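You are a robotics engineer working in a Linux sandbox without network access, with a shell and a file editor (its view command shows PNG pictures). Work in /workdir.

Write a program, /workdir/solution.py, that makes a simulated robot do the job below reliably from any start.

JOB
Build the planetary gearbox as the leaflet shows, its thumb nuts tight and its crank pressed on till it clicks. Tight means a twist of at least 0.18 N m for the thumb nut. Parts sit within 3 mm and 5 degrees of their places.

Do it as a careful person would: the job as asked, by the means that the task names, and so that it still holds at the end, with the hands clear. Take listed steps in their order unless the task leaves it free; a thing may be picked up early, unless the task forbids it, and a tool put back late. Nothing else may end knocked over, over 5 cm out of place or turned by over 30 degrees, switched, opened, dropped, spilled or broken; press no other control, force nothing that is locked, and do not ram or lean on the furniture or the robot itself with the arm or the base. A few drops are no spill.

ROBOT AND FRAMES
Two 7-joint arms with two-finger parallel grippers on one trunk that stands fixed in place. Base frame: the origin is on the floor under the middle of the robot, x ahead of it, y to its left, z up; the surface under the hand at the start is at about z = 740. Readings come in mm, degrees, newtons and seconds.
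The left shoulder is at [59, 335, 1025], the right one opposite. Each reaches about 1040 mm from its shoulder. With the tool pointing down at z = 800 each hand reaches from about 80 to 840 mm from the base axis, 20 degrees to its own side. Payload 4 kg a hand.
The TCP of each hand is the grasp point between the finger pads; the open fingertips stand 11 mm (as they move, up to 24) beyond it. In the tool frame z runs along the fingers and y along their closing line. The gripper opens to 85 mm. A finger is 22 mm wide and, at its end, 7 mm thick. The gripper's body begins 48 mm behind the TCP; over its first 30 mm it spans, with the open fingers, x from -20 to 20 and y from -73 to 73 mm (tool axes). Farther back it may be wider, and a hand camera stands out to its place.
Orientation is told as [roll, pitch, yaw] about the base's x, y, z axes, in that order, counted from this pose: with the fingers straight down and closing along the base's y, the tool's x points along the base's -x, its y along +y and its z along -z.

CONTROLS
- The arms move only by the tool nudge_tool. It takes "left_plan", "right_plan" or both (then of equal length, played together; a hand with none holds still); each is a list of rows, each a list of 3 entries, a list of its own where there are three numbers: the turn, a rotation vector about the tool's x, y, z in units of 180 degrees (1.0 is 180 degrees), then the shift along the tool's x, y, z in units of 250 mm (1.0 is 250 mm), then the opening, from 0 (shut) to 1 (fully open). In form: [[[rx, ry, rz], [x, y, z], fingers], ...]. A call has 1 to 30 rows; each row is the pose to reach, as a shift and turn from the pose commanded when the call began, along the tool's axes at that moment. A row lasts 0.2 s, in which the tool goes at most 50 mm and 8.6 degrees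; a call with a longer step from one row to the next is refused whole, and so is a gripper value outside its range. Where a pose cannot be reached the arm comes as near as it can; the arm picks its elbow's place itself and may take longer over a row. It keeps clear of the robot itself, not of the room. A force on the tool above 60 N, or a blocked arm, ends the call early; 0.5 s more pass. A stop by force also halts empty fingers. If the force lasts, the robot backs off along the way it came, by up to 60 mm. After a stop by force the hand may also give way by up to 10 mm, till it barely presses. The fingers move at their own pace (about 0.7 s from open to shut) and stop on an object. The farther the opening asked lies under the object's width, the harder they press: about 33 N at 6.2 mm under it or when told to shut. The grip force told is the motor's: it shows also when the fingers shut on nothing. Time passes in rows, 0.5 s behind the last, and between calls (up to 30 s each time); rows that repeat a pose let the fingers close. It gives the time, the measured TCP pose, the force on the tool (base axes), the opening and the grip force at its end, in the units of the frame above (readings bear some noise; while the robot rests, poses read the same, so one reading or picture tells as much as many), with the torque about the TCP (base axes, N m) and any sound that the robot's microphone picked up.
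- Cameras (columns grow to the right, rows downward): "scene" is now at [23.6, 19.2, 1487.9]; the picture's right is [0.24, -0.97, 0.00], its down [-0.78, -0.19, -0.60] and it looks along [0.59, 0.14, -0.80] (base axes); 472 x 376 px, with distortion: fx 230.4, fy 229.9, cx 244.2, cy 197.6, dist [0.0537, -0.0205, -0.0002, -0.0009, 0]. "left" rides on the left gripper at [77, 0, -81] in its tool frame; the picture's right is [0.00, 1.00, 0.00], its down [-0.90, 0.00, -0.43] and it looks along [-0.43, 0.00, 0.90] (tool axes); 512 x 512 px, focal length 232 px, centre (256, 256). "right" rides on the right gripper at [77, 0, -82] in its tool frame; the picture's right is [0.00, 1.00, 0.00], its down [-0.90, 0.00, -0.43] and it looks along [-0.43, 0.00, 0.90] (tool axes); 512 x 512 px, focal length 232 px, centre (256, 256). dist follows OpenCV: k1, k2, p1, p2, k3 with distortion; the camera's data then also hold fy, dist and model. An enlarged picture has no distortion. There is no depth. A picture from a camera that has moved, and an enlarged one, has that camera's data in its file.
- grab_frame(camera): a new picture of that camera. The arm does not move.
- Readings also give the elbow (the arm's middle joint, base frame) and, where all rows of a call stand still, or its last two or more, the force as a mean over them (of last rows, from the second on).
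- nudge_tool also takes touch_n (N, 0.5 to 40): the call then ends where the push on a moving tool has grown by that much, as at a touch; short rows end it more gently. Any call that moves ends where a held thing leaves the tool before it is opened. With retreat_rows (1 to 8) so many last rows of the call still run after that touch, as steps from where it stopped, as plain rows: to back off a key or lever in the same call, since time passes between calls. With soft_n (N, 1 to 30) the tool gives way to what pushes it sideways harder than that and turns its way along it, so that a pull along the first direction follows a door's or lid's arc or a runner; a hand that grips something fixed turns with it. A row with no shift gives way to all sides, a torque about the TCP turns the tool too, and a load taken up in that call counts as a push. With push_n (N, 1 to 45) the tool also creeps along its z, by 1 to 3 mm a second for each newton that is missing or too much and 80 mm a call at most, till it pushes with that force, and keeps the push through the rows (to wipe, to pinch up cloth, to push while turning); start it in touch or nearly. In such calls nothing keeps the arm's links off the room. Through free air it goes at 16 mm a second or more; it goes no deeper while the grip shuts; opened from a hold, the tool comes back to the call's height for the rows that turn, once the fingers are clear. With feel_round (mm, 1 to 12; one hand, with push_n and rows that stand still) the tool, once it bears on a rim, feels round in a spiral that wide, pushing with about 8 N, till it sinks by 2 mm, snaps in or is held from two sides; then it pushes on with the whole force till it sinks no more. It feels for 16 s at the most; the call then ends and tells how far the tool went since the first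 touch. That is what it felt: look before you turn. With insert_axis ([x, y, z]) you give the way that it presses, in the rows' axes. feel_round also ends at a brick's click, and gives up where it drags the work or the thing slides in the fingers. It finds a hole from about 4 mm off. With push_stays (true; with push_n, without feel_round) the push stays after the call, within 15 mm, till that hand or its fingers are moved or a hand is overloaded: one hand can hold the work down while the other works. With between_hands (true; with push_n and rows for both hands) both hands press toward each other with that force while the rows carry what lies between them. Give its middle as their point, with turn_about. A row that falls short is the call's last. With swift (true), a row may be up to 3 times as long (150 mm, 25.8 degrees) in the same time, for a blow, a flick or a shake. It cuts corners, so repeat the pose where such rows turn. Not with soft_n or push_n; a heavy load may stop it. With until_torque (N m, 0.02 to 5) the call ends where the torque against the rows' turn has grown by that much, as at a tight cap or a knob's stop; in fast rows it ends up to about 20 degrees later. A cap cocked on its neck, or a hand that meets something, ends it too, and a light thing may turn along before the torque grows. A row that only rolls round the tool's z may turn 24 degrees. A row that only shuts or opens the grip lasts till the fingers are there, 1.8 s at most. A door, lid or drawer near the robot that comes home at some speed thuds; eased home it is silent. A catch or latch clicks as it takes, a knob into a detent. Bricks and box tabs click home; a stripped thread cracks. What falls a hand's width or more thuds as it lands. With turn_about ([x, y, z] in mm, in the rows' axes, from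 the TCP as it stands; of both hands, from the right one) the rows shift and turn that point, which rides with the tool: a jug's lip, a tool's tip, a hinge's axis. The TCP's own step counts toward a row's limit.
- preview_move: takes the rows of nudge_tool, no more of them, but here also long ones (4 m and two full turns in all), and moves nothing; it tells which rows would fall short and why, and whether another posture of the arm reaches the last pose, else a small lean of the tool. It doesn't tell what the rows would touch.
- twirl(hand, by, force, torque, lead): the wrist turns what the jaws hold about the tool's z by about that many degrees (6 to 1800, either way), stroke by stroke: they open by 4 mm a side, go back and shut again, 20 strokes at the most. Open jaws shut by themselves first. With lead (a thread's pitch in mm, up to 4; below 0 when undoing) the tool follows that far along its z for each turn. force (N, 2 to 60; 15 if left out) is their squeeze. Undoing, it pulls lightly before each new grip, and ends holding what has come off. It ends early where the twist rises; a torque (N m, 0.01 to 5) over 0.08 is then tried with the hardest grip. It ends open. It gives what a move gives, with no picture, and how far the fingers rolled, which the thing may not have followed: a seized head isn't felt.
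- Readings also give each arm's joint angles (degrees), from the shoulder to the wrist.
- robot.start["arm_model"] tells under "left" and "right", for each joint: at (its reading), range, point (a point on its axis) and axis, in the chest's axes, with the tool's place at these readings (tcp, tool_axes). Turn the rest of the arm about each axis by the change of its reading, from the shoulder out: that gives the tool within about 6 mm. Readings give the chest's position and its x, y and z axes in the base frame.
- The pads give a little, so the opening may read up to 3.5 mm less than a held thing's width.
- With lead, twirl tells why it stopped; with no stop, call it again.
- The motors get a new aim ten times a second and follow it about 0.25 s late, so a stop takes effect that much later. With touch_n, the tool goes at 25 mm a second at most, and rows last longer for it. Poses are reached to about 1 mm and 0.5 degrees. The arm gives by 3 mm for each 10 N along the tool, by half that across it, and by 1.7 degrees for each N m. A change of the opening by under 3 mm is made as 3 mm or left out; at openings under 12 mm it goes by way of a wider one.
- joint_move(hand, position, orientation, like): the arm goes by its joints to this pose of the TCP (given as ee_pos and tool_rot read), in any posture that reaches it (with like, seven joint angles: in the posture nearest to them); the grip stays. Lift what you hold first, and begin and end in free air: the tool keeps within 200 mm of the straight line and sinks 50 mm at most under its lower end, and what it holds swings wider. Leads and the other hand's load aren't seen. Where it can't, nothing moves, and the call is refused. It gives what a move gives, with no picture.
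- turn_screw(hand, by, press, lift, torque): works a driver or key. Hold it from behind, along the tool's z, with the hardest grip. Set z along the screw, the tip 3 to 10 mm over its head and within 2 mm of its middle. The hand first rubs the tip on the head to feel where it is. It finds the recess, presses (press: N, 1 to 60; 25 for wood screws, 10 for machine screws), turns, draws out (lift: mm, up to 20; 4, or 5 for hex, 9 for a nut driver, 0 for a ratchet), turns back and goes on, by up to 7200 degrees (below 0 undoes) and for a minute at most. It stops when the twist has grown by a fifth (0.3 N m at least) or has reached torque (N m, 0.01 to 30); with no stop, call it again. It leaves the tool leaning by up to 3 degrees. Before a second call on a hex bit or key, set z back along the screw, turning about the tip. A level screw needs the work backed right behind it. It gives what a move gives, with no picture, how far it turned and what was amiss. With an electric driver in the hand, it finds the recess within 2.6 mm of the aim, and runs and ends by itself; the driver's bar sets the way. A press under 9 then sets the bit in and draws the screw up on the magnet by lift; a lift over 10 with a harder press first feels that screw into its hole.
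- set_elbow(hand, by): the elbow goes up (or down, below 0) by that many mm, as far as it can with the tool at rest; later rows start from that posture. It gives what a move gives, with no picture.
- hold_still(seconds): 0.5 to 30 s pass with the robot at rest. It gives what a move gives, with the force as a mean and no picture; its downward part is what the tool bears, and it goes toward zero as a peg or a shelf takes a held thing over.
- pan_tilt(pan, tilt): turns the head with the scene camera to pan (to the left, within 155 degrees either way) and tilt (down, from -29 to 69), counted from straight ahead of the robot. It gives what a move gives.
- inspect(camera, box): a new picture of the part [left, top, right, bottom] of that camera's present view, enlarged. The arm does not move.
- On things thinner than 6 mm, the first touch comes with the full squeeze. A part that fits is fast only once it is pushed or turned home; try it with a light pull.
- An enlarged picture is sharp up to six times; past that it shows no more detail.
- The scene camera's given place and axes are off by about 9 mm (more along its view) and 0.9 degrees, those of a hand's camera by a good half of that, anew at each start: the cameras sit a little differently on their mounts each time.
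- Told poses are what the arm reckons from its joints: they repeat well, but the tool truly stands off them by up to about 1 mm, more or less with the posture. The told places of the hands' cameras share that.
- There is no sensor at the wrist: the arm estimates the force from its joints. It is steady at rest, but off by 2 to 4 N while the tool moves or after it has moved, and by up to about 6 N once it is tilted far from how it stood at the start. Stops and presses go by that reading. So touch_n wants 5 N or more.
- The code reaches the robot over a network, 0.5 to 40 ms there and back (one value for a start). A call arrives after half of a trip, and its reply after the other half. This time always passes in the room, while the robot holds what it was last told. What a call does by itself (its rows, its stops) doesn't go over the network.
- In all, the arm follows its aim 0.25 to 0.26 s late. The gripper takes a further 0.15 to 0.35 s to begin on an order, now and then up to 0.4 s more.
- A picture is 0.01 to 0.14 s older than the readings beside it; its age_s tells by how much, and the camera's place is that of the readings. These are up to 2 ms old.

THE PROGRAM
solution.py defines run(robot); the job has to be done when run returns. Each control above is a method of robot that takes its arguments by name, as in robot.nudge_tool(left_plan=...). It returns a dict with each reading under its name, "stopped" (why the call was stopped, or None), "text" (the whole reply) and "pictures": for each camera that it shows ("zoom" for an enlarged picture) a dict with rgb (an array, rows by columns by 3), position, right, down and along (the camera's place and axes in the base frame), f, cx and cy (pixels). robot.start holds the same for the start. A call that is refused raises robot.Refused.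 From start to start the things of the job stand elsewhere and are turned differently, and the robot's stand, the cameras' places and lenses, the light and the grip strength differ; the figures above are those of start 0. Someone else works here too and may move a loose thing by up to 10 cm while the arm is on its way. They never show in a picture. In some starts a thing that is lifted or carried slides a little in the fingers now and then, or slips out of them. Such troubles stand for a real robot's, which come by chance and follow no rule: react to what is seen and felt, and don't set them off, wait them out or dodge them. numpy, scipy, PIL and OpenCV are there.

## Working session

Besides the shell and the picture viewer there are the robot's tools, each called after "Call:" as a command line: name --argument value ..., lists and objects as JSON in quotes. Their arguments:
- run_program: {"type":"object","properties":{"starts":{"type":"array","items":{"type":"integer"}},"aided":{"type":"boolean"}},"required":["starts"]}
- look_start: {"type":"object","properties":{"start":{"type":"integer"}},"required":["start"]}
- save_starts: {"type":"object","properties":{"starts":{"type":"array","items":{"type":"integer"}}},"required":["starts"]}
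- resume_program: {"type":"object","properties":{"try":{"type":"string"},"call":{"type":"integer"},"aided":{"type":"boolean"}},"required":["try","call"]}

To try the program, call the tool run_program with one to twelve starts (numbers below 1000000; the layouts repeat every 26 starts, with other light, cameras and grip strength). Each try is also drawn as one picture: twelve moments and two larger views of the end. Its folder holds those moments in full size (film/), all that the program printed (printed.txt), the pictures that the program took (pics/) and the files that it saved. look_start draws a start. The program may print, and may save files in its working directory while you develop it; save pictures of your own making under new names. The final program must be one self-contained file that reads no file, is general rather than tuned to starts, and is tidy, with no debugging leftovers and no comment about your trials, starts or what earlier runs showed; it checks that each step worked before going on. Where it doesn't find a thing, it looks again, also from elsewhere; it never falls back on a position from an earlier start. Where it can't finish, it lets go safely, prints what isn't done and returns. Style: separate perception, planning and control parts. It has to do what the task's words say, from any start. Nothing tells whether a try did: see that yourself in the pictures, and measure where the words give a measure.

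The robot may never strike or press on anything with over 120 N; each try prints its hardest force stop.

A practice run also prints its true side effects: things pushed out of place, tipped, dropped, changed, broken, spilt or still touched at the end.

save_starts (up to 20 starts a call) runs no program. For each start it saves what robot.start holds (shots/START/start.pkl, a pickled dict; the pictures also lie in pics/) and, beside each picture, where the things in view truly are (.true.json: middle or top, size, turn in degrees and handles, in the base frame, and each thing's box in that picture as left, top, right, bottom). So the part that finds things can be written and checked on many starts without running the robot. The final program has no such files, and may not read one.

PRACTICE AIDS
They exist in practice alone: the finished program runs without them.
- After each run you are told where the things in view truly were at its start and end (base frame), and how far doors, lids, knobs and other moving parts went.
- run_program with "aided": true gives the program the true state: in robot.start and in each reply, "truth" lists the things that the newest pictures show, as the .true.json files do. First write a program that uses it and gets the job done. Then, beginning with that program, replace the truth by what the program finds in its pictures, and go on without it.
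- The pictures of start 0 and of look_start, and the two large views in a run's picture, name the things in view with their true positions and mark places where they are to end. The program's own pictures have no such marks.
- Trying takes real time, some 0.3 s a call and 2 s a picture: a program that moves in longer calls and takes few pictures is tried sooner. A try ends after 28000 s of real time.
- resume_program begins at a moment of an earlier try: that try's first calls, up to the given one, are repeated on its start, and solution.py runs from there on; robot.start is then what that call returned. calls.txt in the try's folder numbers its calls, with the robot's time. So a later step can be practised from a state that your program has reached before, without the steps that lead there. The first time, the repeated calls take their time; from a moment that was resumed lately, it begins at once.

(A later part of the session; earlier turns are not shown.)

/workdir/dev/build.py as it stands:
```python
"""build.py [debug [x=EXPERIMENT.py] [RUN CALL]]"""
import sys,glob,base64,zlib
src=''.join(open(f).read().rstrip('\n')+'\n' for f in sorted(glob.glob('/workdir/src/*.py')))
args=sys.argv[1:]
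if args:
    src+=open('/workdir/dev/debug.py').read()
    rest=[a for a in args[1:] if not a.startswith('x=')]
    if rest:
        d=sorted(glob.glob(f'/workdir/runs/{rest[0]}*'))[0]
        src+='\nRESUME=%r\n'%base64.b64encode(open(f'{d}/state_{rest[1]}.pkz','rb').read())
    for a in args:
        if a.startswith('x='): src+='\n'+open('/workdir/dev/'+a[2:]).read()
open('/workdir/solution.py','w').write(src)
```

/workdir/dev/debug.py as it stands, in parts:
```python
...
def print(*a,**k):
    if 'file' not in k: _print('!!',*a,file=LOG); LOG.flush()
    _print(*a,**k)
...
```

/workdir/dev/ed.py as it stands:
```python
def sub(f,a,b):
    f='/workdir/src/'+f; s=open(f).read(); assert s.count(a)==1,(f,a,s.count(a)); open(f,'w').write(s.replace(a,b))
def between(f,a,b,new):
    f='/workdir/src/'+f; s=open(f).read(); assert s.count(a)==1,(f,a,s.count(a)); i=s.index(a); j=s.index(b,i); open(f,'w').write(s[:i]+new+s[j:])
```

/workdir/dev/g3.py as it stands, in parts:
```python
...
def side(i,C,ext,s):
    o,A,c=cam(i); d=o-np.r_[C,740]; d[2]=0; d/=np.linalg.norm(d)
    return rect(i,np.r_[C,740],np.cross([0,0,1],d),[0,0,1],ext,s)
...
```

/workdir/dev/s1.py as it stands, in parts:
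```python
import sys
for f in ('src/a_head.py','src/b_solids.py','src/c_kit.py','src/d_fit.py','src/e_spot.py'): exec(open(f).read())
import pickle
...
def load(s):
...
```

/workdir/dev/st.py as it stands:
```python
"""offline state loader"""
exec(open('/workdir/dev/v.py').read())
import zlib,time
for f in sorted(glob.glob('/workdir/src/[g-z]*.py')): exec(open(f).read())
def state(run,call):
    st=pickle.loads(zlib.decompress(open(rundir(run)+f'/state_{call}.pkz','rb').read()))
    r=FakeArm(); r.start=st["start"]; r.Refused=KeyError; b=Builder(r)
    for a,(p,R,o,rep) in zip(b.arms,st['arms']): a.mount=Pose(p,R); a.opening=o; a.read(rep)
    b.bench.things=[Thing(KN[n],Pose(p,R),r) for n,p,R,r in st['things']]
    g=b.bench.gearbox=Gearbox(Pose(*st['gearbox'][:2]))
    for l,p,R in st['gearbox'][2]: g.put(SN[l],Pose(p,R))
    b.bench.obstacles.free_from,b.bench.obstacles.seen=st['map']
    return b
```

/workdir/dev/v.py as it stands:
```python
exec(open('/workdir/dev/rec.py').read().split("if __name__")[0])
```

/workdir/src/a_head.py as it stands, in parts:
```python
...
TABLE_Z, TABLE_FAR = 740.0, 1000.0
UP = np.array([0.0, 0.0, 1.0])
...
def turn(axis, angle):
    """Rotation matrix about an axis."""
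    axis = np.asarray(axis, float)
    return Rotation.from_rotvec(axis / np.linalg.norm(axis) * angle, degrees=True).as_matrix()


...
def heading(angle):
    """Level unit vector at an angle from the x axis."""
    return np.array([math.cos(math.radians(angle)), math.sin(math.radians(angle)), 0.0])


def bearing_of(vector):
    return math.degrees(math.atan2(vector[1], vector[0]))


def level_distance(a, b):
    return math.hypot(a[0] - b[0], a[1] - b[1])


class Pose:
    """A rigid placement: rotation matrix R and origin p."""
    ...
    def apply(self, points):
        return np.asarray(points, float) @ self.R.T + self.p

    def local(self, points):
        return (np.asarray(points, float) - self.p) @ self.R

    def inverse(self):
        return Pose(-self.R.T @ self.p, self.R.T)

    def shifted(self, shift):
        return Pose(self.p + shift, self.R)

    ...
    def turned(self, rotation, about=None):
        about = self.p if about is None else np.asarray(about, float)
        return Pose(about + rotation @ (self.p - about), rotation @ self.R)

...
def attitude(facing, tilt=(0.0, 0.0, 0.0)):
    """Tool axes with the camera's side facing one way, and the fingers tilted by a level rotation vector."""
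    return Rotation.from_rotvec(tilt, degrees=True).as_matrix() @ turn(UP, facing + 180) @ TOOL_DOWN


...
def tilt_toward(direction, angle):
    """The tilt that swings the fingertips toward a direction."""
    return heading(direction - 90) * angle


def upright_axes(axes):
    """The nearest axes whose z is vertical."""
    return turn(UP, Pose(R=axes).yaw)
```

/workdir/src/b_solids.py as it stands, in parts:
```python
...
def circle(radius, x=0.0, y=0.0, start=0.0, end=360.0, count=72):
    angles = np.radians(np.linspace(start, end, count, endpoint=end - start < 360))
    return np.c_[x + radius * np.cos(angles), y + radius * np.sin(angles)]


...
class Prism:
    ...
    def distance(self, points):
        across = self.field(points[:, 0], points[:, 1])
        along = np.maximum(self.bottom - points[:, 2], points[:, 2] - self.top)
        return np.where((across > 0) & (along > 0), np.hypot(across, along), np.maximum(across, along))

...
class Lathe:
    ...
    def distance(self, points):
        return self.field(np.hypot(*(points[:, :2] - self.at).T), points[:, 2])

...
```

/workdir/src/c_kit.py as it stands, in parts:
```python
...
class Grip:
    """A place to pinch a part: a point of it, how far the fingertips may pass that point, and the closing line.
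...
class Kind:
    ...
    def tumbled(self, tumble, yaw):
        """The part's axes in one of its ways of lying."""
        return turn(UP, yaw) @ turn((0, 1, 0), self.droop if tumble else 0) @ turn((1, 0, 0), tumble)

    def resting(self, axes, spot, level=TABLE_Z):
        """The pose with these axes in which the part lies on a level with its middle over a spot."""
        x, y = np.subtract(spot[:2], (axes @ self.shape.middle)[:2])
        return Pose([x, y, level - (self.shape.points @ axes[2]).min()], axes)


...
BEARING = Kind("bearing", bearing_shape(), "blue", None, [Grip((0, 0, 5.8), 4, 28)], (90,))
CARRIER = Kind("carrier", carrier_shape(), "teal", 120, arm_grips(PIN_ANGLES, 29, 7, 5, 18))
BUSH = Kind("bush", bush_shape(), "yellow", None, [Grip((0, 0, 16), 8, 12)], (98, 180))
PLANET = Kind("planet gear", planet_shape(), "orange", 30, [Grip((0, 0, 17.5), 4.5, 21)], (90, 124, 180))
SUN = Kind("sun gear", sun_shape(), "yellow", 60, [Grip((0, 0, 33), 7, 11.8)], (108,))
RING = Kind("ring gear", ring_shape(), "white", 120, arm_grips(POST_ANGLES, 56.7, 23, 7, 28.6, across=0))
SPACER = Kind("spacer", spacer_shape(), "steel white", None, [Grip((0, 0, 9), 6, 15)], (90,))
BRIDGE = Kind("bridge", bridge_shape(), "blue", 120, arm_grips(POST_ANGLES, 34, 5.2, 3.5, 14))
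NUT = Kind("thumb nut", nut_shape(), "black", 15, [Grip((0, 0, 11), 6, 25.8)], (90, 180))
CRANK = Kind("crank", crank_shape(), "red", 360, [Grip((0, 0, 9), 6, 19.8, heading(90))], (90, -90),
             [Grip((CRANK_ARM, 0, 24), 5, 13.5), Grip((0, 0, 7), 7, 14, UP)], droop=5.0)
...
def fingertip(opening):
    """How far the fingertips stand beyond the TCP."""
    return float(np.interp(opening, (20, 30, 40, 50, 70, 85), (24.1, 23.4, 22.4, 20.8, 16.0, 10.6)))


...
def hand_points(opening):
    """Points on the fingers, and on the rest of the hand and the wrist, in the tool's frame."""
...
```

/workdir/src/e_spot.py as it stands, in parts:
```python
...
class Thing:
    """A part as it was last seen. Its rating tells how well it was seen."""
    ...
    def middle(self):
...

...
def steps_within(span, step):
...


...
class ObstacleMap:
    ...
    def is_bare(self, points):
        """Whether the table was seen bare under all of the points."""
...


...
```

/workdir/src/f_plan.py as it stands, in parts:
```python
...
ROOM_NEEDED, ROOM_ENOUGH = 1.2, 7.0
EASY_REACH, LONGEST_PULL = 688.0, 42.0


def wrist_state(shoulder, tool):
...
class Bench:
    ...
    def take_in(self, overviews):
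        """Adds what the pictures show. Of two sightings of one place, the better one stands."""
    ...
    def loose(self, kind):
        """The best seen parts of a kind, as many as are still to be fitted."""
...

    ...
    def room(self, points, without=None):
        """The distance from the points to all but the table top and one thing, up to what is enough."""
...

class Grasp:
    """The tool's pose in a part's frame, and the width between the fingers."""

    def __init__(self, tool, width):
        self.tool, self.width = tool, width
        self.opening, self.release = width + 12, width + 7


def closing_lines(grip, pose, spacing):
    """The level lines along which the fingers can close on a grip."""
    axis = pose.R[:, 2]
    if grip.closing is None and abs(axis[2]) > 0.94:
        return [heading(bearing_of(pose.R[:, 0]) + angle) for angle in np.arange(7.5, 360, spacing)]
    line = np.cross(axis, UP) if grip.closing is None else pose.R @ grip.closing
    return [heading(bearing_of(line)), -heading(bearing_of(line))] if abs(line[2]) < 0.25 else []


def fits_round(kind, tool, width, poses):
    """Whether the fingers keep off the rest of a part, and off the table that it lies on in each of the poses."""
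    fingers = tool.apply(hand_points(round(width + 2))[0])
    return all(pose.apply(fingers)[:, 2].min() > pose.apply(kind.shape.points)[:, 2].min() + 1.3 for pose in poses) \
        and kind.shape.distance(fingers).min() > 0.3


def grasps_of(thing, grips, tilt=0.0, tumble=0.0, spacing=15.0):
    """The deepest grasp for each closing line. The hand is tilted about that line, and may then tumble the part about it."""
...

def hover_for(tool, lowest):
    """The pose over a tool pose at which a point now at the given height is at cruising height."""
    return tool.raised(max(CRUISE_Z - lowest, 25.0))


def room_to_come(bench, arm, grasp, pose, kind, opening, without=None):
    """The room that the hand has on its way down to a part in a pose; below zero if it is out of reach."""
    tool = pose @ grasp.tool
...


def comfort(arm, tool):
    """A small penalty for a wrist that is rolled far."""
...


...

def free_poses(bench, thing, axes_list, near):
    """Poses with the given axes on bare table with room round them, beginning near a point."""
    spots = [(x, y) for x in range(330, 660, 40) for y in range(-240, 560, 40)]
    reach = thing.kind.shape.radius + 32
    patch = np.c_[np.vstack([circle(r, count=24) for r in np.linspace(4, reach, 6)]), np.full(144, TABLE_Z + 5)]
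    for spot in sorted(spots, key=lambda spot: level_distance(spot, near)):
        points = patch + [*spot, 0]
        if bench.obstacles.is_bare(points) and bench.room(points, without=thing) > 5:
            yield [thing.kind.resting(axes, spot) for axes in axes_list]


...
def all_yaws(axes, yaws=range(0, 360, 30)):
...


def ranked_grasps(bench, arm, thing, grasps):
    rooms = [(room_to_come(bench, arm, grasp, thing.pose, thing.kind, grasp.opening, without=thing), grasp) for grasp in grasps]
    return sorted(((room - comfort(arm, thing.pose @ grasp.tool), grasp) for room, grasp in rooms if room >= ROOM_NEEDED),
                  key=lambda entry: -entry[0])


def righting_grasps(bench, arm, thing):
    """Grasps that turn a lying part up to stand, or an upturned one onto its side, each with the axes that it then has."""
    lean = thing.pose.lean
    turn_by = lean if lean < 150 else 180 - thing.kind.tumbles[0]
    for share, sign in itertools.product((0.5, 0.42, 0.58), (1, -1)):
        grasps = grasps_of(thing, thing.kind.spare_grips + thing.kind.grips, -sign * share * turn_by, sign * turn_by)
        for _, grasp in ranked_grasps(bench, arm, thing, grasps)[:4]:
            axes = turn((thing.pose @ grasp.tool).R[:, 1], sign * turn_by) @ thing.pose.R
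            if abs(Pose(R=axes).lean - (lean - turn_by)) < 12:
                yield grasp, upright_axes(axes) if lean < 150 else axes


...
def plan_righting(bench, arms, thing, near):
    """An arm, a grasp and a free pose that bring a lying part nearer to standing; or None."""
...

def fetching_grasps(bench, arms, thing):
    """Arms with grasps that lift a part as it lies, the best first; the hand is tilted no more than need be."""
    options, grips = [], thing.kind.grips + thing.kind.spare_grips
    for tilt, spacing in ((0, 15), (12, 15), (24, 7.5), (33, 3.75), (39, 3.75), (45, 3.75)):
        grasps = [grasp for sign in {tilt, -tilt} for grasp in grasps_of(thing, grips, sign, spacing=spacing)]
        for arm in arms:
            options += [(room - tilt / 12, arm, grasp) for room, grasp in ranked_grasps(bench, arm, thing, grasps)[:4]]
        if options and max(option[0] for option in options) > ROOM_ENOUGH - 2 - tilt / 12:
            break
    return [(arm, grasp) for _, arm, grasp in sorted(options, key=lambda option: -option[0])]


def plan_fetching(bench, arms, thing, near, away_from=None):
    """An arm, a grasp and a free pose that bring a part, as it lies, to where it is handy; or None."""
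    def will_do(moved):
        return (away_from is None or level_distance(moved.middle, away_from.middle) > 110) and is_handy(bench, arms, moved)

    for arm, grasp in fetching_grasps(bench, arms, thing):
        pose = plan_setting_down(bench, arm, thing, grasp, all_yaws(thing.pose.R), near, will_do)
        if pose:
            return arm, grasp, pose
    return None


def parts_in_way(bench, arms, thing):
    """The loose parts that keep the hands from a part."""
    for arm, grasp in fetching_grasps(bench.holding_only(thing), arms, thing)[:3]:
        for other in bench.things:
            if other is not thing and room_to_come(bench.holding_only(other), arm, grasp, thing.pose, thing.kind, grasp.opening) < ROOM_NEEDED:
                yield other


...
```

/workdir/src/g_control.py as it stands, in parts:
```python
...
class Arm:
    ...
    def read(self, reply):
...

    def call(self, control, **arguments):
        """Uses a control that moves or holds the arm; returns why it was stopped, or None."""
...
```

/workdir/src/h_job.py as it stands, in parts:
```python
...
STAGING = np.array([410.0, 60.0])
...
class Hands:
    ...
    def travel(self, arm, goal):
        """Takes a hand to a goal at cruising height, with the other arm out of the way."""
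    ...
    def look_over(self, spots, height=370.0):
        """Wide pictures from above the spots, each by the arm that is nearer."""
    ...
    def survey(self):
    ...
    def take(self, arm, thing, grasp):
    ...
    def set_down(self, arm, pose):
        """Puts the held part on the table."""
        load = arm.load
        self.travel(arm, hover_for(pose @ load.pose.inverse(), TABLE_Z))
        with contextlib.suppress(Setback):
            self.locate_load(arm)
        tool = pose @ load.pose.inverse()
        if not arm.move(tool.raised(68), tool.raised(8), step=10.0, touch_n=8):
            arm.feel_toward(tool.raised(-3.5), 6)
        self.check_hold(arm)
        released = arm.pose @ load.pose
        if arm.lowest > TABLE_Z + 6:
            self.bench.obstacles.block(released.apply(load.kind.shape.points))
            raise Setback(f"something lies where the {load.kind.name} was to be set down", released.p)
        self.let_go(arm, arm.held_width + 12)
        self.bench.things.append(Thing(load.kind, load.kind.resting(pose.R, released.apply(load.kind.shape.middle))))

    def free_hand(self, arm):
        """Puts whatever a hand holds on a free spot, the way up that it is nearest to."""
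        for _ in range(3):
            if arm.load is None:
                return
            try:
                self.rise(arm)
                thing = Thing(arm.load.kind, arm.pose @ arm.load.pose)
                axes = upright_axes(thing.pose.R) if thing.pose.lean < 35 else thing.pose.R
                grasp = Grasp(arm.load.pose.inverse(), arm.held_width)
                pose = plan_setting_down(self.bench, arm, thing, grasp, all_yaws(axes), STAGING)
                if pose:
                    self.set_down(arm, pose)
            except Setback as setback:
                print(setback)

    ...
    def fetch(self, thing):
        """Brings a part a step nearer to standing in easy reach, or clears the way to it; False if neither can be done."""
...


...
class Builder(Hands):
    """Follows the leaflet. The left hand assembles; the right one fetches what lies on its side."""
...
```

```bash
cd /workdir && sed -n 272,312p runs/020_start5/log.txt | cut -c1-330; grep -n "" runs/020_start5/calls.txt | sed -n 487,503p | cut -c1-220
```

```text
   fit #126 group [571.5  95.4 739.7] yaw -86.0 lean 0.3 sup 0.62 d [0. 0. 0.] [ 0.  -0.  -0.3]
   lowered True [ 0.14 -0.32  0.19] [0.5, -1.7, 2.6]
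   held #127 bridge sup 0.79 d [0.13 0.27 0.05] [ 0.  -0.2  0.1]
   fit #128 group [571.62  95.08 739.67] yaw -85.6 lean 0.1 sup 0.71 d [-0.08  0.41 -0.03] [-0.   0.1  0.1]
   fit #128 group [571.62  95.08 739.67] yaw -85.4 lean 0.1 sup 0.70 d [0. 0. 0.] [ 0.  -0.   0.2]
     fingers 21 -> 20.8 at [552.7 123.4 812.8] force [1.4, -1.3, -1.0]
   fit #129 group [571.31  95.38 740.06] yaw -85.6 lean 0.2 sup 0.70 d [-0.4   0.27  0.38] [-0.   0.1 -0. ]
   fit #129 group [571.31  95.38 740.06] yaw -85.6 lean 0.2 sup 0.68 d [0. 0. 0.] [ 0.  -0.   0.1]
   onpin #130 bridge sup 0.82 d [0.17 0.2  0.24] [-0.1 -0.3 -0. ]
STEP upper bearing call 487 clock 900.5 cpu 242
  take right bearing [ 683.15 -175.16  740.  ] yaw 0.0 lean 0.0 tilt 0 wrist [644.  61.  -6.]
   fit #131 bearing [ 683.35 -175.84  740.  ] yaw 0.0 lean 0.0 sup 0.86 d [0.2  0.51 0.  ] [0. 0. 0.]
     fingers 0 -> 27.6 at [ 683.3 -175.7  765. ] force [-0.6, 0.0, -1.3]
  set down [410.  40. 740.] yaw 30.0 lean 0.0 wrist [510.  40.  -8.]
     > nudge_tool {} {'stopped': 'stopped in row 8 (right hand): the held thing left the tool; the commanded pose is now the measured one', 'clock': 927.4, 'heard': 'thud', 'stopped in row 8 (right hand)': 'the held thing left the tool; the commanded pose is now the measured one'} [279.0, 590.2, 1025.0] [2.6, -1.1, -1.1] [0.16, 
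     stop stopped in row 8 (right hand): the held thing left the tool [409.9  40.  850.5] [-0.9, -0.9, -1.1] w 0.0 {'heard': 'thud'}
!! upper bearing: the bearing slipped out of the fingers
  bench: bearing 416,37 l0 r0.69; crank 759,-223 l90 r0.78; gearbox 579,96 l0 r1.00; spacer 561,-386 l90 r0.38; thumb nut 744,-19 l0 r0.71; thumb nut 735,-92 l0 r0.69; thumb nut 681,-236 l0 r0.64
STEP upper bearing call 500 clock 935.7 cpu 263
  take left bearing [416.    36.75 740.  ] yaw 0.0 lean 0.0 tilt 0 wrist [464.  34.   2.]
   fit #133 bearing [416.   36.4 740. ] yaw 0.0 lean 0.0 sup 0.79 d [-0.   -0.35  0.  ] [0. 0. 0.]
     fingers 0 -> 27.6 at [416.5  36.4 765.2] force [0.7, -0.7, -0.5]
   held #134 bearing sup 0.97 d [-0.82 -0.2   0.03] [ 0. -0. -0.]
   fit #135 group [571.75  95.49 740.24] yaw -85.6 lean 0.3 sup 0.68 d [ 0.31 -0.17  0.24] [-0.2 -0.2 -0.1]
   fit #135 group [571.75  95.49 740.24] yaw -85.7 lean 0.3 sup 0.63 d [0. 0. 0.] [ 0.   0.  -0.1]
   lowered True [ 0.2  -0.15  2.49] [1.8, -1.1, 3.5]
   held #136 bearing sup 0.94 d [-0.   -0.    0.04] [0. 0. 0.]
   fit #137 group [571.7   95.35 739.93] yaw -85.6 lean 0.2 sup 0.68 d [ 0.11 -0.26 -0.31] [-0.1 -0.2  0. ]
   fit #137 group [571.7   95.35 739.93] yaw -85.6 lean 0.2 sup 0.63 d [0. 0. 0.] [0. 0. 0.]
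     fingers 35 -> 35.6 at [573.   95.3 820.1] force [3.6, -0.7, 2.1]
   fit #138 group [571.64  95.41 740.19] yaw -85.7 lean 0.4 sup 0.69 d [0.07 0.02 0.26] [ 0.2 -0.4 -0.1]
   fit #138 group [571.64  95.41 740.19] yaw -85.6 lean 0.4 sup 0.68 d [0. 0. 0.] [-0.   0.   0.1]
   onpin #139 bearing sup 0.88 d [-0.09 -0.22  0.08] [ 0.1 -0.5 -0. ]
STEP thumb nut 1 call 521 clock 994.2 cpu 282
  take left thumb nut [744.45 -18.9  740.  ] yaw -6.1 lean 0.0 tilt 12 wrist [702.  62.  -2.]
   fit #140 thumb nut [745.27 -18.83 740.  ] yaw -6.0 lean 0.0 sup 0.86 d [-0.38  0.06  0.  ] [0.  0.  0.1]
     fingers 0 -> 26.0 at [741.9 -17.  768. ] force [0.9, 0.2, -0.3]
  set down [410.  40. 740.] yaw 23.9 lean 0.0 wrist [407.  20.  73.]
   held #141 thumb nut sup 0.82 d [ 0.25 -0.03  0.05] [0.  0.1 0. ]
     miss [ 0.11 -0.19  2.75] rows 6 {'touch_n': 6} force [0.3, -1.6, 3.6] t 1021.2
     miss [-0.29  0.05 -2.2 ] rows 1 {} force [0.0, -1.0, 0.1] t 1021.9
487:487 905.2 s inspect
488:488 911.3 s nudge_tool
489:489 914.8 s nudge_tool
490:490 916.3 s hold_still
491:491 916.4 s inspect
492:492 921.0 s nudge_tool
493:493 922.4 s nudge_tool
494:494 923.8 s nudge_tool
495:495 925.1 s nudge_tool
496:496 927.4 s nudge_tool
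497:497 931.0 s nudge_tool
498:498 934.2 s nudge_tool
499:499 935.7 s hold_still
500:500 935.7 s inspect
501:501 960.3 s nudge_tool
502:502 961.8 s hold_still
503:503 961.8 s inspect
```

```bash
cd /workdir && cat > dev/t_f.py <<'E'
exec(open('/workdir/dev/st.py').read())
b=state('020_start4',207); B=b.bench; B.things=[]
rng=np.random.default_rng(0)
for kind in (BEARING,BUSH,PLANET,SUN,SPACER,NUT,CRANK):
  for tumble in kind.tumbles:
    out=[]; t0=time.time()
    for trial in range(5):
        yaw=rng.uniform(0,360); spot=[(420,40),(700,-50),(450,400),(720,380),(400,-100)][trial]
        t=Thing(kind,kind.resting(kind.tumbled(tumble,yaw),spot)); s=''
        for k in range(5):
            if t.pose.lean<10: s+='OK'; break
            B.things=[t]
            p=plan_righting(B,b.arms,t,STAGING); tag='R'
            if not p: p=plan_fetching(B,b.arms,t,STAGING); tag='F'
            if not p: s+='NONE'; break
            s+=f'{tag}{p[0].side[0]}{180-(t.pose@p[1].tool).lean:.0f}w{p[1].width:.0f}>{p[2].lean:.0f} '; t=Thing(kind,p[2])
        out.append(s)
    print(kind.name,tumble,f'{time.time()-t0:.0f}s',' | '.join(out))
E
python3 dev/t_f.py
```

```text
Still running in the background as job /tmp/bash_jobs.1000/471306ea3f2e (pid 4871).
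```

```bash
cat /tmp/bash_jobs.1000/471306ea3f2e/stdout; kill -- -$(cat /tmp/bash_jobs.1000/471306ea3f2e/pid)
```

```text
(no output)
```

```bash
cd /workdir && cat > /tmp/e4.py <<'E'
exec(open('/workdir/dev/ed.py').read())
between('f_plan.py','def righting_grasps(','def fetching_grasps','''def righting_grasps(thing):
    """Grasps that turn a lying part up to stand, or an upturned one onto its side, each with the axes that it then has.

    The hand can do little more than a quarter turn; from there a part drops onto its foot by itself.
    """
    lean, grips, found = thing.pose.lean, thing.kind.grips + thing.kind.spare_grips, {}
    turn_by = min(lean, 95) if lean < 150 else 180 - thing.kind.tumbles[0]
    for share, sign in itertools.product((0.5, 0.42, 0.58), (1, -1)):
        for grasp in grasps_of(thing, grips, -sign * share * turn_by, sign * turn_by, spacing=30):
            axes = turn((thing.pose @ grasp.tool).R[:, 1], sign * turn_by) @ thing.pose.R
            if abs(Pose(R=axes).lean - (lean - turn_by)) < 12:
                found[grasp] = upright_axes(axes) if Pose(R=axes).lean < 10 else axes
    return found


def handiness(bench, arms, kind, axes):
    """The test of whether a part that lies as the axes tell, turned any way, is handy in a pose.

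    A lying part is handy if an arm can right it, a standing one if the first arm reaches it from straight above.
    The crank has but one way to sit, so the wrist has to be free to take it from either side.
    """
    thing = Thing(kind, Pose(R=axes))
    if thing.pose.lean > TOPPLES:
        grasps = righting_grasps(thing)
        return lambda pose: any(room_to_come(bench, arm, grasp, pose, kind, grasp.opening) > 3 for arm in arms for grasp in grasps)
    grasps = list(grasps_of(thing, CRANK.grips)) if kind is CRANK else []
    return lambda pose: level_distance(pose.apply(kind.shape.middle), arms[0].shoulder) + kind.radius < EASY_REACH \\
        and all(comfort(arms[0], pose @ grasp.tool) < 0.68 for grasp in grasps)


def plan_righting(bench, arms, thing, near):
    """An arm, a grasp and a free pose that bring a lying part nearer to standing; or None."""
    grasps = righting_grasps(thing)
    for arm in arms:
        for _, grasp in ranked_grasps(bench, arm, thing, grasps)[:5]:
            axes = grasps[grasp]
            pose = plan_setting_down(bench, arm, thing, grasp, axes, near, handiness(bench, arms, thing.kind, axes))
            if pose:
                return arm, grasp, pose
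    return None


''')
between('f_plan.py','def plan_fetching(','def parts_in_way','''def plan_fetching(bench, arms, thing, near, away_from=None):
    """An arm, a grasp and a free pose that bring a part, as it lies, to where it is handy; or None."""
    is_handy = handiness(bench, arms, thing.kind, thing.pose.R)

    def will_do(pose):
        return (away_from is None or level_distance(pose.p, away_from.middle) > 110) and is_handy(pose)

    for arm, grasp in fetching_grasps(bench, arms, thing)[:8]:
        pose = plan_setting_down(bench, arm, thing, grasp, thing.pose.R, near, will_do)
        if pose:
            return arm, grasp, pose
    return None


''')
between('f_plan.py','def free_poses(','def ranked_grasps','''def free_spots(bench, thing, near):
    """Spots of bare table with room for a part and the fingers, beginning near a point."""
    spots = [(x, y) for x in range(330, 660, 40) for y in range(-240, 560, 40)]
    reach = thing.kind.shape.radius + 32
    patch = np.c_[np.vstack([circle(r, count=24) for r in np.linspace(4, reach, 6)]), np.full(144, TABLE_Z + 5)]
    for spot in sorted(spots, key=lambda spot: level_distance(spot, near)):
        points = patch + [*spot, 0]
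        if bench.obstacles.is_bare(points) and bench.room(points, without=thing) > 5:
            yield spot


def plan_setting_down(bench, arm, thing, grasp, axes, near, will_do=lambda pose: True):
    """A free pose with these axes, turned any way about the vertical, that the hand can bring a part to; or None."""
    for spot in itertools.islice(free_spots(bench, thing, near), 40):
        poses = [thing.kind.resting(turn(UP, yaw) @ axes, spot) for yaw in range(0, 360, 30)]
        for pose in sorted(poses, key=lambda pose: comfort(arm, pose @ grasp.tool)):
            if room_to_come(bench, arm, grasp, pose, thing.kind, grasp.opening, without=thing) > 5 and will_do(pose):
                return pose
    return None


''')
sub('f_plan.py','EASY_REACH, LONGEST_PULL = 688.0, 42.0\n','EASY_REACH, LONGEST_PULL = 688.0, 42.0\nTOPPLES = 35.0\n')
sub('h_job.py','''                axes = upright_axes(thing.pose.R) if thing.pose.lean < 35 else thing.pose.R
''','''                axes = upright_axes(thing.pose.R) if thing.pose.lean < TOPPLES else thing.pose.R
''')
sub('h_job.py','grasp, all_yaws(axes), STAGING)','grasp, axes, STAGING)')
sub('h_job.py','''        self.bench.things.append(Thing(load.kind, load.kind.resting(pose.R, released.apply(load.kind.shape.middle))))
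''','''        axes = upright_axes(pose.R) if pose.lean < TOPPLES else pose.R
        self.bench.things.append(Thing(load.kind, load.kind.resting(axes, released.apply(load.kind.shape.middle))))
''')
sub('c_kit.py','[Grip((0, 0, 16), 8, 12)], (98, 180))','[Grip((0, 0, 16), 8, 12)], (98, 180), [Grip((0, 0, 0.7), 6, 18)])')
sub('c_kit.py','[Grip((0, 0, 17.5), 4.5, 21)], (90, 124, 180))','[Grip((0, 0, 17.5), 4.5, 21)], (90, 124, 180),\n              [Grip((0, 0, 6.2), 6, 33.9)])')
sub('c_kit.py','[Grip((0, 0, 11), 6, 25.8)], (90, 180))','[Grip((0, 0, 11), 6, 25.8)], (90, 180), [Grip((0, 0, 6.5), 5.5, 25.8)])')
E
python3 /tmp/e4.py; timeout 400 python3 -u dev/t_f.py
```

```text
bearing 90 3s Fl0w28>90 Rr38w28>0 OK | Fr0w28>90 Rl38w28>0 OK | Rl38w28>0 OK | Rl38w28>0 OK | Fr0w28>90 Rl38w28>0 OK
bush 98 3s Rl48w12>0 OK | Rl48w12>0 OK | Fl0w18>98 Rr48w12>0 OK | Rl55w12>0 OK | Fr0w18>98 Rl47w12>0 OK
bush 180 5s Rl34w18>98 Rl48w12>0 OK | Rl41w18>98 Rl48w12>0 OK | Rl41w18>98 Rl47w12>0 OK | Rl41w18>98 Rl48w12>0 OK | Rl41w18>98 Rl48w12>0 OK
planet gear 90 1s Rl38w34>0 OK | Rr45w21>0 OK | Rl45w34>0 OK | Fl0w34>90 Rl38w34>0 OK | Rl45w21>0 OK
planet gear 124 2s Rl40w34>29 Rl17w34>0 OK | Fr0w34>124 Rl40w34>29 Rl17w34>0 OK | Fl0w34>124 Rr40w34>29 Rr17w34>0 OK | Rl40w34>29 Rl17w34>0 OK | Rl40w34>29 Rl17w34>0 OK
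planet gear 180 4s Rl38w34>90 Rl45w21>0 OK | Rl45w34>90 Rl45w34>0 OK | Rl45w34>90 Rl45w34>0 OK | Rl45w34>90 Rl45w34>0 OK | Rl45w34>90 Rl45w34>0 OK
sun gear 108 15s NONE | NONE | NONE | NONE | NONE
spacer 90 11s NONE | NONE | NONE | NONE | NONE
thumb nut 90 2s Fl0w26>90 Rr38w26>0 OK | Fr0w26>90 Rl38w26>0 OK | Rl45w26>0 OK | Fl0w26>90 Rl38w26>0 OK | Rl45w26>0 OK
thumb nut 180 30s NONE | NONE | NONE | NONE | NONE
crank 90 2s Rl45w14>0 OK | Fr0w14>90 Rr45w14>0 OK | Fl0w14>90 Rr45w14>0 OK | Fl0w14>90 Rl45w14>0 OK | Rl45w14>0 OK
crank -90 1s Fl0w14>90 Rr45w14>0 OK | Rr45w14>0 OK | Rl45w14>0 OK | Rl45w14>0 OK | Rl45w14>0 OK
```

```bash
cd /workdir && cat > dev/t_g.py <<'E'
exec(open('/workdir/dev/st.py').read())
for kind,tumble in ((SUN,108),(SPACER,90),(NUT,180),(BUSH,98)):
    t=Thing(kind,kind.resting(kind.tumbled(tumble,0),(500,0)))
    print(kind.name,len(righting_grasps(t)),[t.pose.apply(g.point)[2]-740 for g in kind.grips+kind.spare_grips])
    for grip in kind.grips+kind.spare_grips:
      line=closing_lines(grip,t.pose,30)[0]
      for tilt in (45,-45):
        along=turn(line,tilt)@-UP; axes=np.array([np.cross(line,along),line,along]).T
        for depth,offset in ((2.2,7),(2.2,-7),(2.2,0)):
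            tool=Pose(t.pose.apply(grip.point)-axes@[offset,0,fingertip(grip.width)-depth],axes)
            f=tool.apply(hand_points(round(grip.width+2))[0]); p2=t.pose.turned(turn(line,-2*tilt))
            print('  ',tilt,depth,offset,'low',round(f[:,2].min()-740,1),'after',round(p2.lean),round(p2.apply(t.pose.local(f))[:,2].min()-p2.apply(kind.shape.points)[:,2].min(),1),'dist',kind.shape.distance(t.pose.local(f)).min().round(2))
E
python3 dev/t_g.py
```

```text
sun gear 0 [np.float64(9.671357535811694)]
   45 2.2 7 low -4.6 after 162 11.9 dist -4.2
   45 2.2 -7 low 5.3 after 162 2.0 dist -2.8
   45 2.2 0 low 0.3 after 162 7.0 dist -4.2
   -45 2.2 7 low 5.3 after 18 20.6 dist -1.8
   -45 2.2 -7 low -4.6 after 18 30.5 dist 1.3
   -45 2.2 0 low 0.3 after 18 25.5 dist -1.3
spacer 0 [np.float64(7.5)]
   45 2.2 7 low -6.8 after 180 -1.4 dist 1.0
   45 2.2 -7 low 3.1 after 180 -11.3 dist 1.0
   45 2.2 0 low -1.8 after 180 -6.3 dist 1.0
   -45 2.2 7 low 3.1 after 0 -5.3 dist 1.0
   -45 2.2 -7 low -6.8 after 0 4.6 dist 1.0
   -45 2.2 0 low -1.8 after 0 -0.3 dist 1.0
thumb nut 0 [np.float64(3.5), np.float64(8.0)]
   45 2.2 7 low -10.7 after 90 8.6 dist 1.04
   45 2.2 -7 low -0.8 after 90 -1.3 dist 1.1
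   45 2.2 0 low -5.7 after 90 3.7 dist 1.1
   -45 2.2 7 low -0.8 after 90 -1.3 dist 1.1
   -45 2.2 -7 low -10.7 after 90 8.6 dist 1.04
   -45 2.2 0 low -5.7 after 90 3.7 dist 1.1
   45 2.2 7 low -6.2 after 90 8.6 dist 1.1
   45 2.2 -7 low 3.7 after 90 -1.3 dist 1.1
   45 2.2 0 low -1.2 after 90 3.7 dist 1.1
   -45 2.2 7 low 3.7 after 90 -1.3 dist 1.1
   -45 2.2 -7 low -6.2 after 90 8.6 dist 1.1
   -45 2.2 0 low -1.2 after 90 3.7 dist 1.1
bush 4 [np.float64(6.850488653285652), np.float64(8.97983709797461)]
   45 2.2 7 low -7.4 after 172 2.0 dist -0.6
   45 2.2 -7 low 2.5 after 172 -7.9 dist 0.22
   45 2.2 0 low -2.5 after 172 -2.9 dist -0.4
   -45 2.2 7 low 2.5 after 8 2.8 dist 1.0
   -45 2.2 -7 low -7.4 after 8 12.7 dist 1.0
   -45 2.2 0 low -2.5 after 8 7.8 dist 1.0
   45 2.2 7 low -5.3 after 172 17.2 dist 1.1
   45 2.2 -7 low 4.6 after 172 7.3 dist 1.1
   45 2.2 0 low -0.4 after 172 12.2 dist 1.0
   -45 2.2 7 low 4.6 after 8 -12.3 dist 1.12
   -45 2.2 -7 low -5.3 after 8 -2.4 dist 1.1
   -45 2.2 0 low -0.4 after 8 -7.4 dist 1.0
```

```bash
cd /workdir && cat > /tmp/e5.py <<'E'
exec(open('/workdir/dev/ed.py').read())
between('f_plan.py','class Grasp:','def closing_lines','''class Grasp:
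    """The tool's pose in a part's frame, and the width between the fingers. Deep and narrow grasps are the better ones."""

    def __init__(self, tool, width, depth=0.0):
        self.tool, self.width, self.merit = tool, width, depth / 5 - width / 50
        self.opening, self.release = width + 12, width + 7


''')
between('f_plan.py','def fits_round(','def hover_for','''def fits_round(kind, tool, width, taken, set_down):
    """Whether the fingers keep off the rest of a part and off the table; the part may be let go from a little above it."""
    fingers = tool.apply(hand_points(round(width + 2))[0])
    at_first, at_last = ((fingers @ pose.R[2]).min() - (kind.shape.points @ pose.R[2]).min() for pose in (taken, set_down))
    return at_first > 1.3 and at_last > -4.2 and kind.shape.distance(fingers).min() > 0.3


def grasps_of(thing, grips, tilt=0.0, tumble=0.0, spacing=15.0):
    """The deepest grasp for each closing line. The hand is tilted about that line, and may then tumble the part about it."""
    to_part = thing.pose.inverse()
    for grip in grips:
        holds = itertools.product(np.linspace(grip.depth, 2.2, 4), steps_within(7.5, 2.5) if tilt else [0])
        holds = sorted(holds, key=lambda hold: abs(hold[1]) / 3 - hold[0])
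        for line in closing_lines(grip, thing.pose, spacing):
            along = turn(line, tilt) @ -UP
            axes = np.array([np.cross(line, along), line, along]).T
            for depth, offset in holds:
                tool = to_part @ Pose(thing.pose.apply(grip.point) - axes @ [offset, 0, fingertip(grip.width) - depth], axes)
                if fits_round(thing.kind, tool, grip.width, thing.pose, thing.pose.turned(turn(line, tumble))):
                    yield Grasp(tool, grip.width, depth)
                    break


''')
sub('f_plan.py','''    return sorted(((room - comfort(arm, thing.pose @ grasp.tool), grasp) for room, grasp in rooms if room >= ROOM_NEEDED),
                  key=lambda entry: -entry[0])
''','''    scores = [(room + grasp.merit - comfort(arm, thing.pose @ grasp.tool), grasp) for room, grasp in rooms if room >= ROOM_NEEDED]
    return sorted(scores, key=lambda entry: -entry[0])
''')
sub('c_kit.py','[Grip((0, 0, 33), 7, 11.8)], (108,))','[Grip((0, 0, 33), 7, 11.8)], (108,), [Grip((0, 0, 7.7), 6, 33.9)])')
sub('f_plan.py','''    lean, grips, found = thing.pose.lean, thing.kind.grips + thing.kind.spare_grips, {}
''','''    lean, grips, found = thing.pose.lean, thing.kind.grips + thing.kind.spare_grips, {}
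''')
E
python3 /tmp/e5.py; sed -i 's/; t=Thing(kind,p\[2\])/; t=Thing(kind,p[2] if p[2].lean>35 else Pose(p[2].p,upright_axes(p[2].R)))/; s/w{p\[1\].width:.0f}/w{p[1].width:.0f}d{(p[1].merit+p[1].width\/50)*5:.1f}/' dev/t_f.py; timeout 400 python3 -u dev/t_f.py
```

```text
bearing 90 2s Fl0w28d4.0>90 Rl38w28d4.0>0 OK | Fr0w28d4.0>90 Rl38w28d4.0>0 OK | Rl45w28d4.0>0 OK | Rl45w28d4.0>0 OK | Fr0w28d4.0>90 Rl45w28d4.0>0 OK
bush 98 3s Rl40w12d2.2>0 OK | Rl40w12d2.2>0 OK | Fl0w18d6.0>98 Rr40w12d2.2>0 OK | Rl55w12d4.1>0 OK | Fr0w18d6.0>98 Rl40w12d2.2>0 OK
bush 180 5s Rl48w18d6.0>98 Rl40w12d2.2>0 OK | Rl48w18d6.0>98 Rl40w12d2.2>0 OK | Rl48w18d6.0>98 Rl40w12d2.2>0 OK | Rl48w18d6.0>98 Rl40w12d2.2>0 OK | Rl48w18d6.0>98 Rl40w12d2.2>0 OK
planet gear 90 1s Rl38w34d6.0>0 OK | Rr45w34d6.0>0 OK | Rl45w34d6.0>0 OK | Fl0w34d6.0>90 Rl38w34d6.0>0 OK | Rl45w34d6.0>0 OK
planet gear 124 2s Rl40w34d6.0>29 OK | Fr0w34d6.0>124 Rl40w34d6.0>29 OK | Fl0w34d6.0>124 Rr40w34d6.0>29 OK | Rl40w34d6.0>29 OK | Rl40w34d6.0>29 OK
planet gear 180 5s Rl38w34d6.0>90 Rl45w34d6.0>0 OK | Rl45w34d6.0>90 Rl45w34d6.0>0 OK | Rl45w34d6.0>90 Rl45w34d6.0>0 OK | Rl45w34d6.0>90 Rl45w34d6.0>0 OK | Rl45w34d6.0>90 Rl45w34d6.0>0 OK
sun gear 108 2s Rr40w34d6.0>13 OK | Fr0w34d6.0>108 Rl40w34d6.0>13 OK | Rl40w34d6.0>13 OK | Rl47w34d6.0>13 OK | Rl40w34d6.0>13 OK
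spacer 90 2s Rl45w15d2.2>0 OK | Rl45w15d2.2>0 OK | Fl0w15d6.0>90 Rr45w15d2.2>0 OK | Rl52w15d2.2>0 OK | Rl45w15d2.2>0 OK
thumb nut 90 1s Rl38w26d6.0>0 OK | Fr0w26d6.0>90 Rl38w26d6.0>0 OK | Rl45w26d6.0>0 OK | Fl0w26d6.0>90 Rl38w26d6.0>0 OK | Rl45w26d6.0>0 OK
thumb nut 180 4s Rl45w26d5.5>90 Rl45w26d6.0>0 OK | Rl45w26d5.5>90 Rl45w26d6.0>0 OK | Rl45w26d5.5>90 Rl38w26d6.0>0 OK | Rl45w26d5.5>90 Rl45w26d6.0>0 OK | Rl45w26d5.5>90 Rl45w26d6.0>0 OK
crank 90 2s Rl45w14d4.1>0 OK | Fr0w14d7.0>90 Rr45w14d4.1>0 OK | Fl0w14d7.0>90 Rl45w14d4.1>0 OK | Fl0w14d7.0>90 Rl45w14d4.1>0 OK | Rl45w14d4.1>0 OK
crank -90 2s Fr0w14d7.0>90 Rr45w14d4.1>0 OK | Rr45w14d4.1>0 OK | Rl45w14d4.1>0 OK | Rl45w14d4.1>0 OK | Rl45w14d4.1>0 OK
```

```bash
cd /workdir && cat > dev/x_drop.py <<'E'
def _truth(b,near):
    t=b.robot.last.get('truth') or []
    t=t['things'] if isinstance(t,dict) else t
    return [(x['name'],x['centre'],x.get('tilt')) for x in t if level_distance(x['centre'],near)<120]
def drop(b,thing,speed,rng,tilt=0):
    B=b.bench
    arm,grasp=fetching_grasps(B,b.arms,thing)[0]
    b.take(arm,thing,grasp)
    spots=[np.array([x,y,740.]) for x in range(420,640,20) for y in range(-140,560,20) if level_distance((x,y),arm.shoulder)<640 and y*np.sign(arm.shoulder[1])>-60]
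    def free(s): return min([level_distance(s,t.middle)-t.kind.radius for t in B.everything]+[B.obstacles.room(s[None]+[0,0,5])])
    s=max(spots,key=free); d=heading(rng.uniform(0,360))
    R=attitude(bearing_of(s-arm.shoulder),tilt_toward(bearing_of(s-arm.shoulder)+rng.choice([0,90,-90]),tilt))
    mid=Pose(s+[0,0,arm.pose.p[2]-740],R); a=mid.shifted(-d*speed*4.5)
    b.travel(arm,a)
    rows=[[[0,0,0],((a.R.T@(d*speed*(i+1)))/250).tolist(),0.0 if i<3 else (grasp.width+14)/85] for i in range(8)]
    arm.call('nudge_tool',**{arm.side+'_plan':rows}); arm.load=None; arm.opening=arm.width
    B.take_in(b.look_over([s]))
    found=[t for t in B.things if t.kind is thing.kind and level_distance(t.middle,s)<200]
    found=min(found,key=lambda t:level_distance(t.middle,s),default=None)
    print('DROP',thing.kind.name,'v',speed*5,'tilt',tilt,'at',s[:2],'found',found and (found.middle.round(),round(found.pose.lean),round(found.rating,2)),'truth',_truth(b,s))
    return found,s
def right(b,found,s):
    for k in range(5):
        if not found or found.pose.lean<10: break
        kind=found.kind
        try:
            if not b.fetch(found): print('  no way'); return
            s=b.bench.things[-1].middle
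        except Setback as e:
            print('  setback',e)
            for arm in b.arms: b.free_hand(arm)
        b.bench.take_in(b.look_over([s]))
        found=min([t for t in b.bench.things if t.kind is kind],key=lambda t:level_distance(t.middle,s),default=None)
        print('  now',found and (found.middle.round(),round(found.pose.lean),round(found.rating,2)),_truth(b,s))
def build(b):
    b.survey(); rng=np.random.default_rng(1)
    for speed,tilt in PLAN:
      for kind in KINDS_X:
        try:
            things=[t for t in b.bench.loose(kind) if t.rating>.45 and t.pose.lean<10]
            if not things: continue
            thing=min(things,key=lambda t:t.middle[0])
            right(b,*drop(b,thing,speed,rng,tilt))
        except Setback as e:
            print('SETBACK',e)
            for arm in b.arms: b.free_hand(arm)
            if e.places: b.bench.take_in(b.look_over(e.places))
Builder.build=build
PLAN=[(18,0),(45,0),(18,40)]; KINDS_X=(BEARING,PLANET,SUN,NUT,SPACER,BUSH)
E
python3 dev/build.py debug x=x_drop.py 020_start4 148
```

```text
(no output)
```

Call:
resume_program --try "020_start4" --call 148 --aided true

```text
start 4: the program ran to its end; ended at 1204 s after 430 calls; force stops 0; side effects: none; picture: runs/023_start4/film.png
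truly, at the start (base frame, mm): gearbox base middle [582.0, 195.0, 772.0], turned 83.0 degrees; large bearing middle [650.0, -64.0, 744.0], turned 35.0 degrees; large bearing middle [568.0, -45.0, 744.0], turned 57.0 degrees; planet carrier middle [640.0, 539.0, 758.0], turned -75.0 degrees; brass bush middle [567.0, 13.0, 751.0], turned -83.0 degrees; planet gear middle [749.0, 156.0, 750.0], turned -123.0 degrees; brass bush middle [781.0, 225.0, 751.0], turned 156.0 degrees; planet gear middle [638.0, -141.0, 750.0], turned 172.0 degrees; brass bush middle [943.0, -84.0, 751.0], turned 135.0 degrees; planet gear middle [704.0, 25.0, 750.0], turned 33.0 degrees; sun gear middle [829.0, -91.0, 764.0], turned 138.0 degrees; ring gear middle [495.0, 404.0, 754.0], turned 76.0 degrees; spacer middle [621.0, -17.0, 746.0], turned -131.0 degrees; spacer middle [509.0, -42.0, 746.0], turned 162.0 degrees; spacer middle [440.0, 7.0, 746.0], turned 89.0 degrees; top bridge middle [707.0, 387.0, 744.0], turned -179.0 degrees
truly, at the end (base frame, mm): gearbox base middle [582.0, 195.0, 772.0], turned 83.0 degrees; large bearing middle [448.0, 180.0, 744.0], turned -89.0 degrees; large bearing middle [590.0, 194.0, 754.0], turned 83.0 degrees; planet carrier middle [587.0, 202.0, 769.0], turned -157.0 degrees; brass bush middle [410.0, 594.0, 751.0], turned 40.0 degrees; planet gear middle [749.0, 156.0, 750.0], turned -123.0 degrees; brass bush middle [781.0, 225.0, 751.0], turned 156.0 degrees; planet gear middle [370.0, 41.0, 750.0], turned -151.0 degrees; planet gear middle [704.0, 25.0, 750.0], turned 33.0 degrees; sun gear middle [619.0, -133.0, 764.0], turned -13.0 degrees; ring gear middle [495.0, 404.0, 754.0], turned 76.0 degrees; spacer middle [621.0, -17.0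, 746.0], turned -131.0 degrees; spacer middle [451.0, 40.0, 746.0], turned 166.0 degrees; spacer middle [530.0, 41.0, 746.0], turned 60.0 degrees; top bridge middle [707.0, 387.0, 744.0], turned -179.0 degrees; thumb nut middle [572.0, 541.0, 747.0], turned -27.0 degrees
, 747.0], 98), ('sun gear', [443.0, 70.0, 764.0], 0), ('spacer', [509.0, -42.0, 746.0], 0)]
  setback the left arm refused: it found no way there; nothing moved
  now (array([372.,  39., 748.]), 98, 0.74) [('large bearing', [410.0, -100.0, 744.0], 0), ('brass bush', [372.0, 39.0, 747.0], 98), ('sun gear', [443.0, 70.0, 764.0], 0), ('spacer', [509.0, -42.0, 746.0], 0)]
  now (array([370., -41., 751.]), 0, 0.56) [('large bearing', [410.0, -100.0, 744.0], 0), ('brass bush', [370.0, -40.0, 751.0], 0)]
DROP bearing v 225 tilt 0 at [420. 280.] found (array([424., 273., 744.]), 0, 0.71) truth [('large bearing', [423.0, 273.0, 744.0], 0)]
SETBACK the right arm fell short of its goal
DROP sun gear v 225 tilt 0 at [480.  40.] found (array([467., 225., 752.]), 108, 0.63) truth [('planet gear', [370.0, 39.0, 750.0], 0), ('spacer', [509.0, -42.0, 746.0], 0)]
  now (array([456.,  46., 764.]), 0, 0.71) [('brass bush', [370.0, -40.0, 751.0], 0), ('planet gear', [370.0, 39.0, 750.0], 0), ('sun gear', [456.0, 45.0, 764.0], 0), ('spacer', [509.0, -42.0, 746.0], 0)]
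DROP thumb nut v 225 tilt 0 at [420. 140.] found (array([489., 275., 753.]), 90, 0.55) truth [('planet gear', [370.0, 39.0, 750.0], 0), ('sun gear', [456.0, 45.0, 764.0], 0)]
  now (array([793.,  22., 747.]), 0, 0.69) [('brass bush', [370.0, -40.0, 751.0], 0), ('spacer', [509.0, -42.0, 746.0], 0)]
DROP spacer v 225 tilt 0 at [420. 540.] found (array([380., 530., 748.]), 90, 0.7) truth [('spacer', [378.0, 534.0, 747.0], 90)]
  now (array([530.,  41., 746.]), 0, 0.86) [('sun gear', [456.0, 45.0, 764.0], 0), ('spacer', [621.0, -17.0, 746.0], 0), ('spacer', [509.0, -42.0, 746.0], 0), ('spacer', [530.0, 41.0, 746.0], 180)]
DROP bush v 225 tilt 0 at [420. 540.] found (array([403., 550., 751.]), 0, 0.68) truth [('brass bush', [403.0, 550.0, 751.0], 0)]
DROP bearing v 90 tilt 40 at [420. 280.] found (array([448., 180., 744.]), 0, 0.67) truth [('large bearing', [448.0, 180.0, 744.0], 180)]
SETBACK the left arm refused: row 1 steps farther than a row can; nothing moved
DROP sun gear v 90 tilt 40 at [ 620. -140.] found (array([ 618., -133.,  764.]), 0, 0.7) truth [('sun gear', [619.0, -133.0, 764.0], 0)]
DROP thumb nut v 90 tilt 40 at [580. 540.] found (array([572., 541., 747.]), 0, 0.84) truth []
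SETBACK the left arm refused: row 1 steps farther than a row can; nothing moved
DROP bush v 90 tilt 40 at [420. 540.] found (array([411., 595., 751.]), 0, 0.7) truth [('brass bush', [410.0, 594.0, 751.0], 0)]
The gearbox is built.
```

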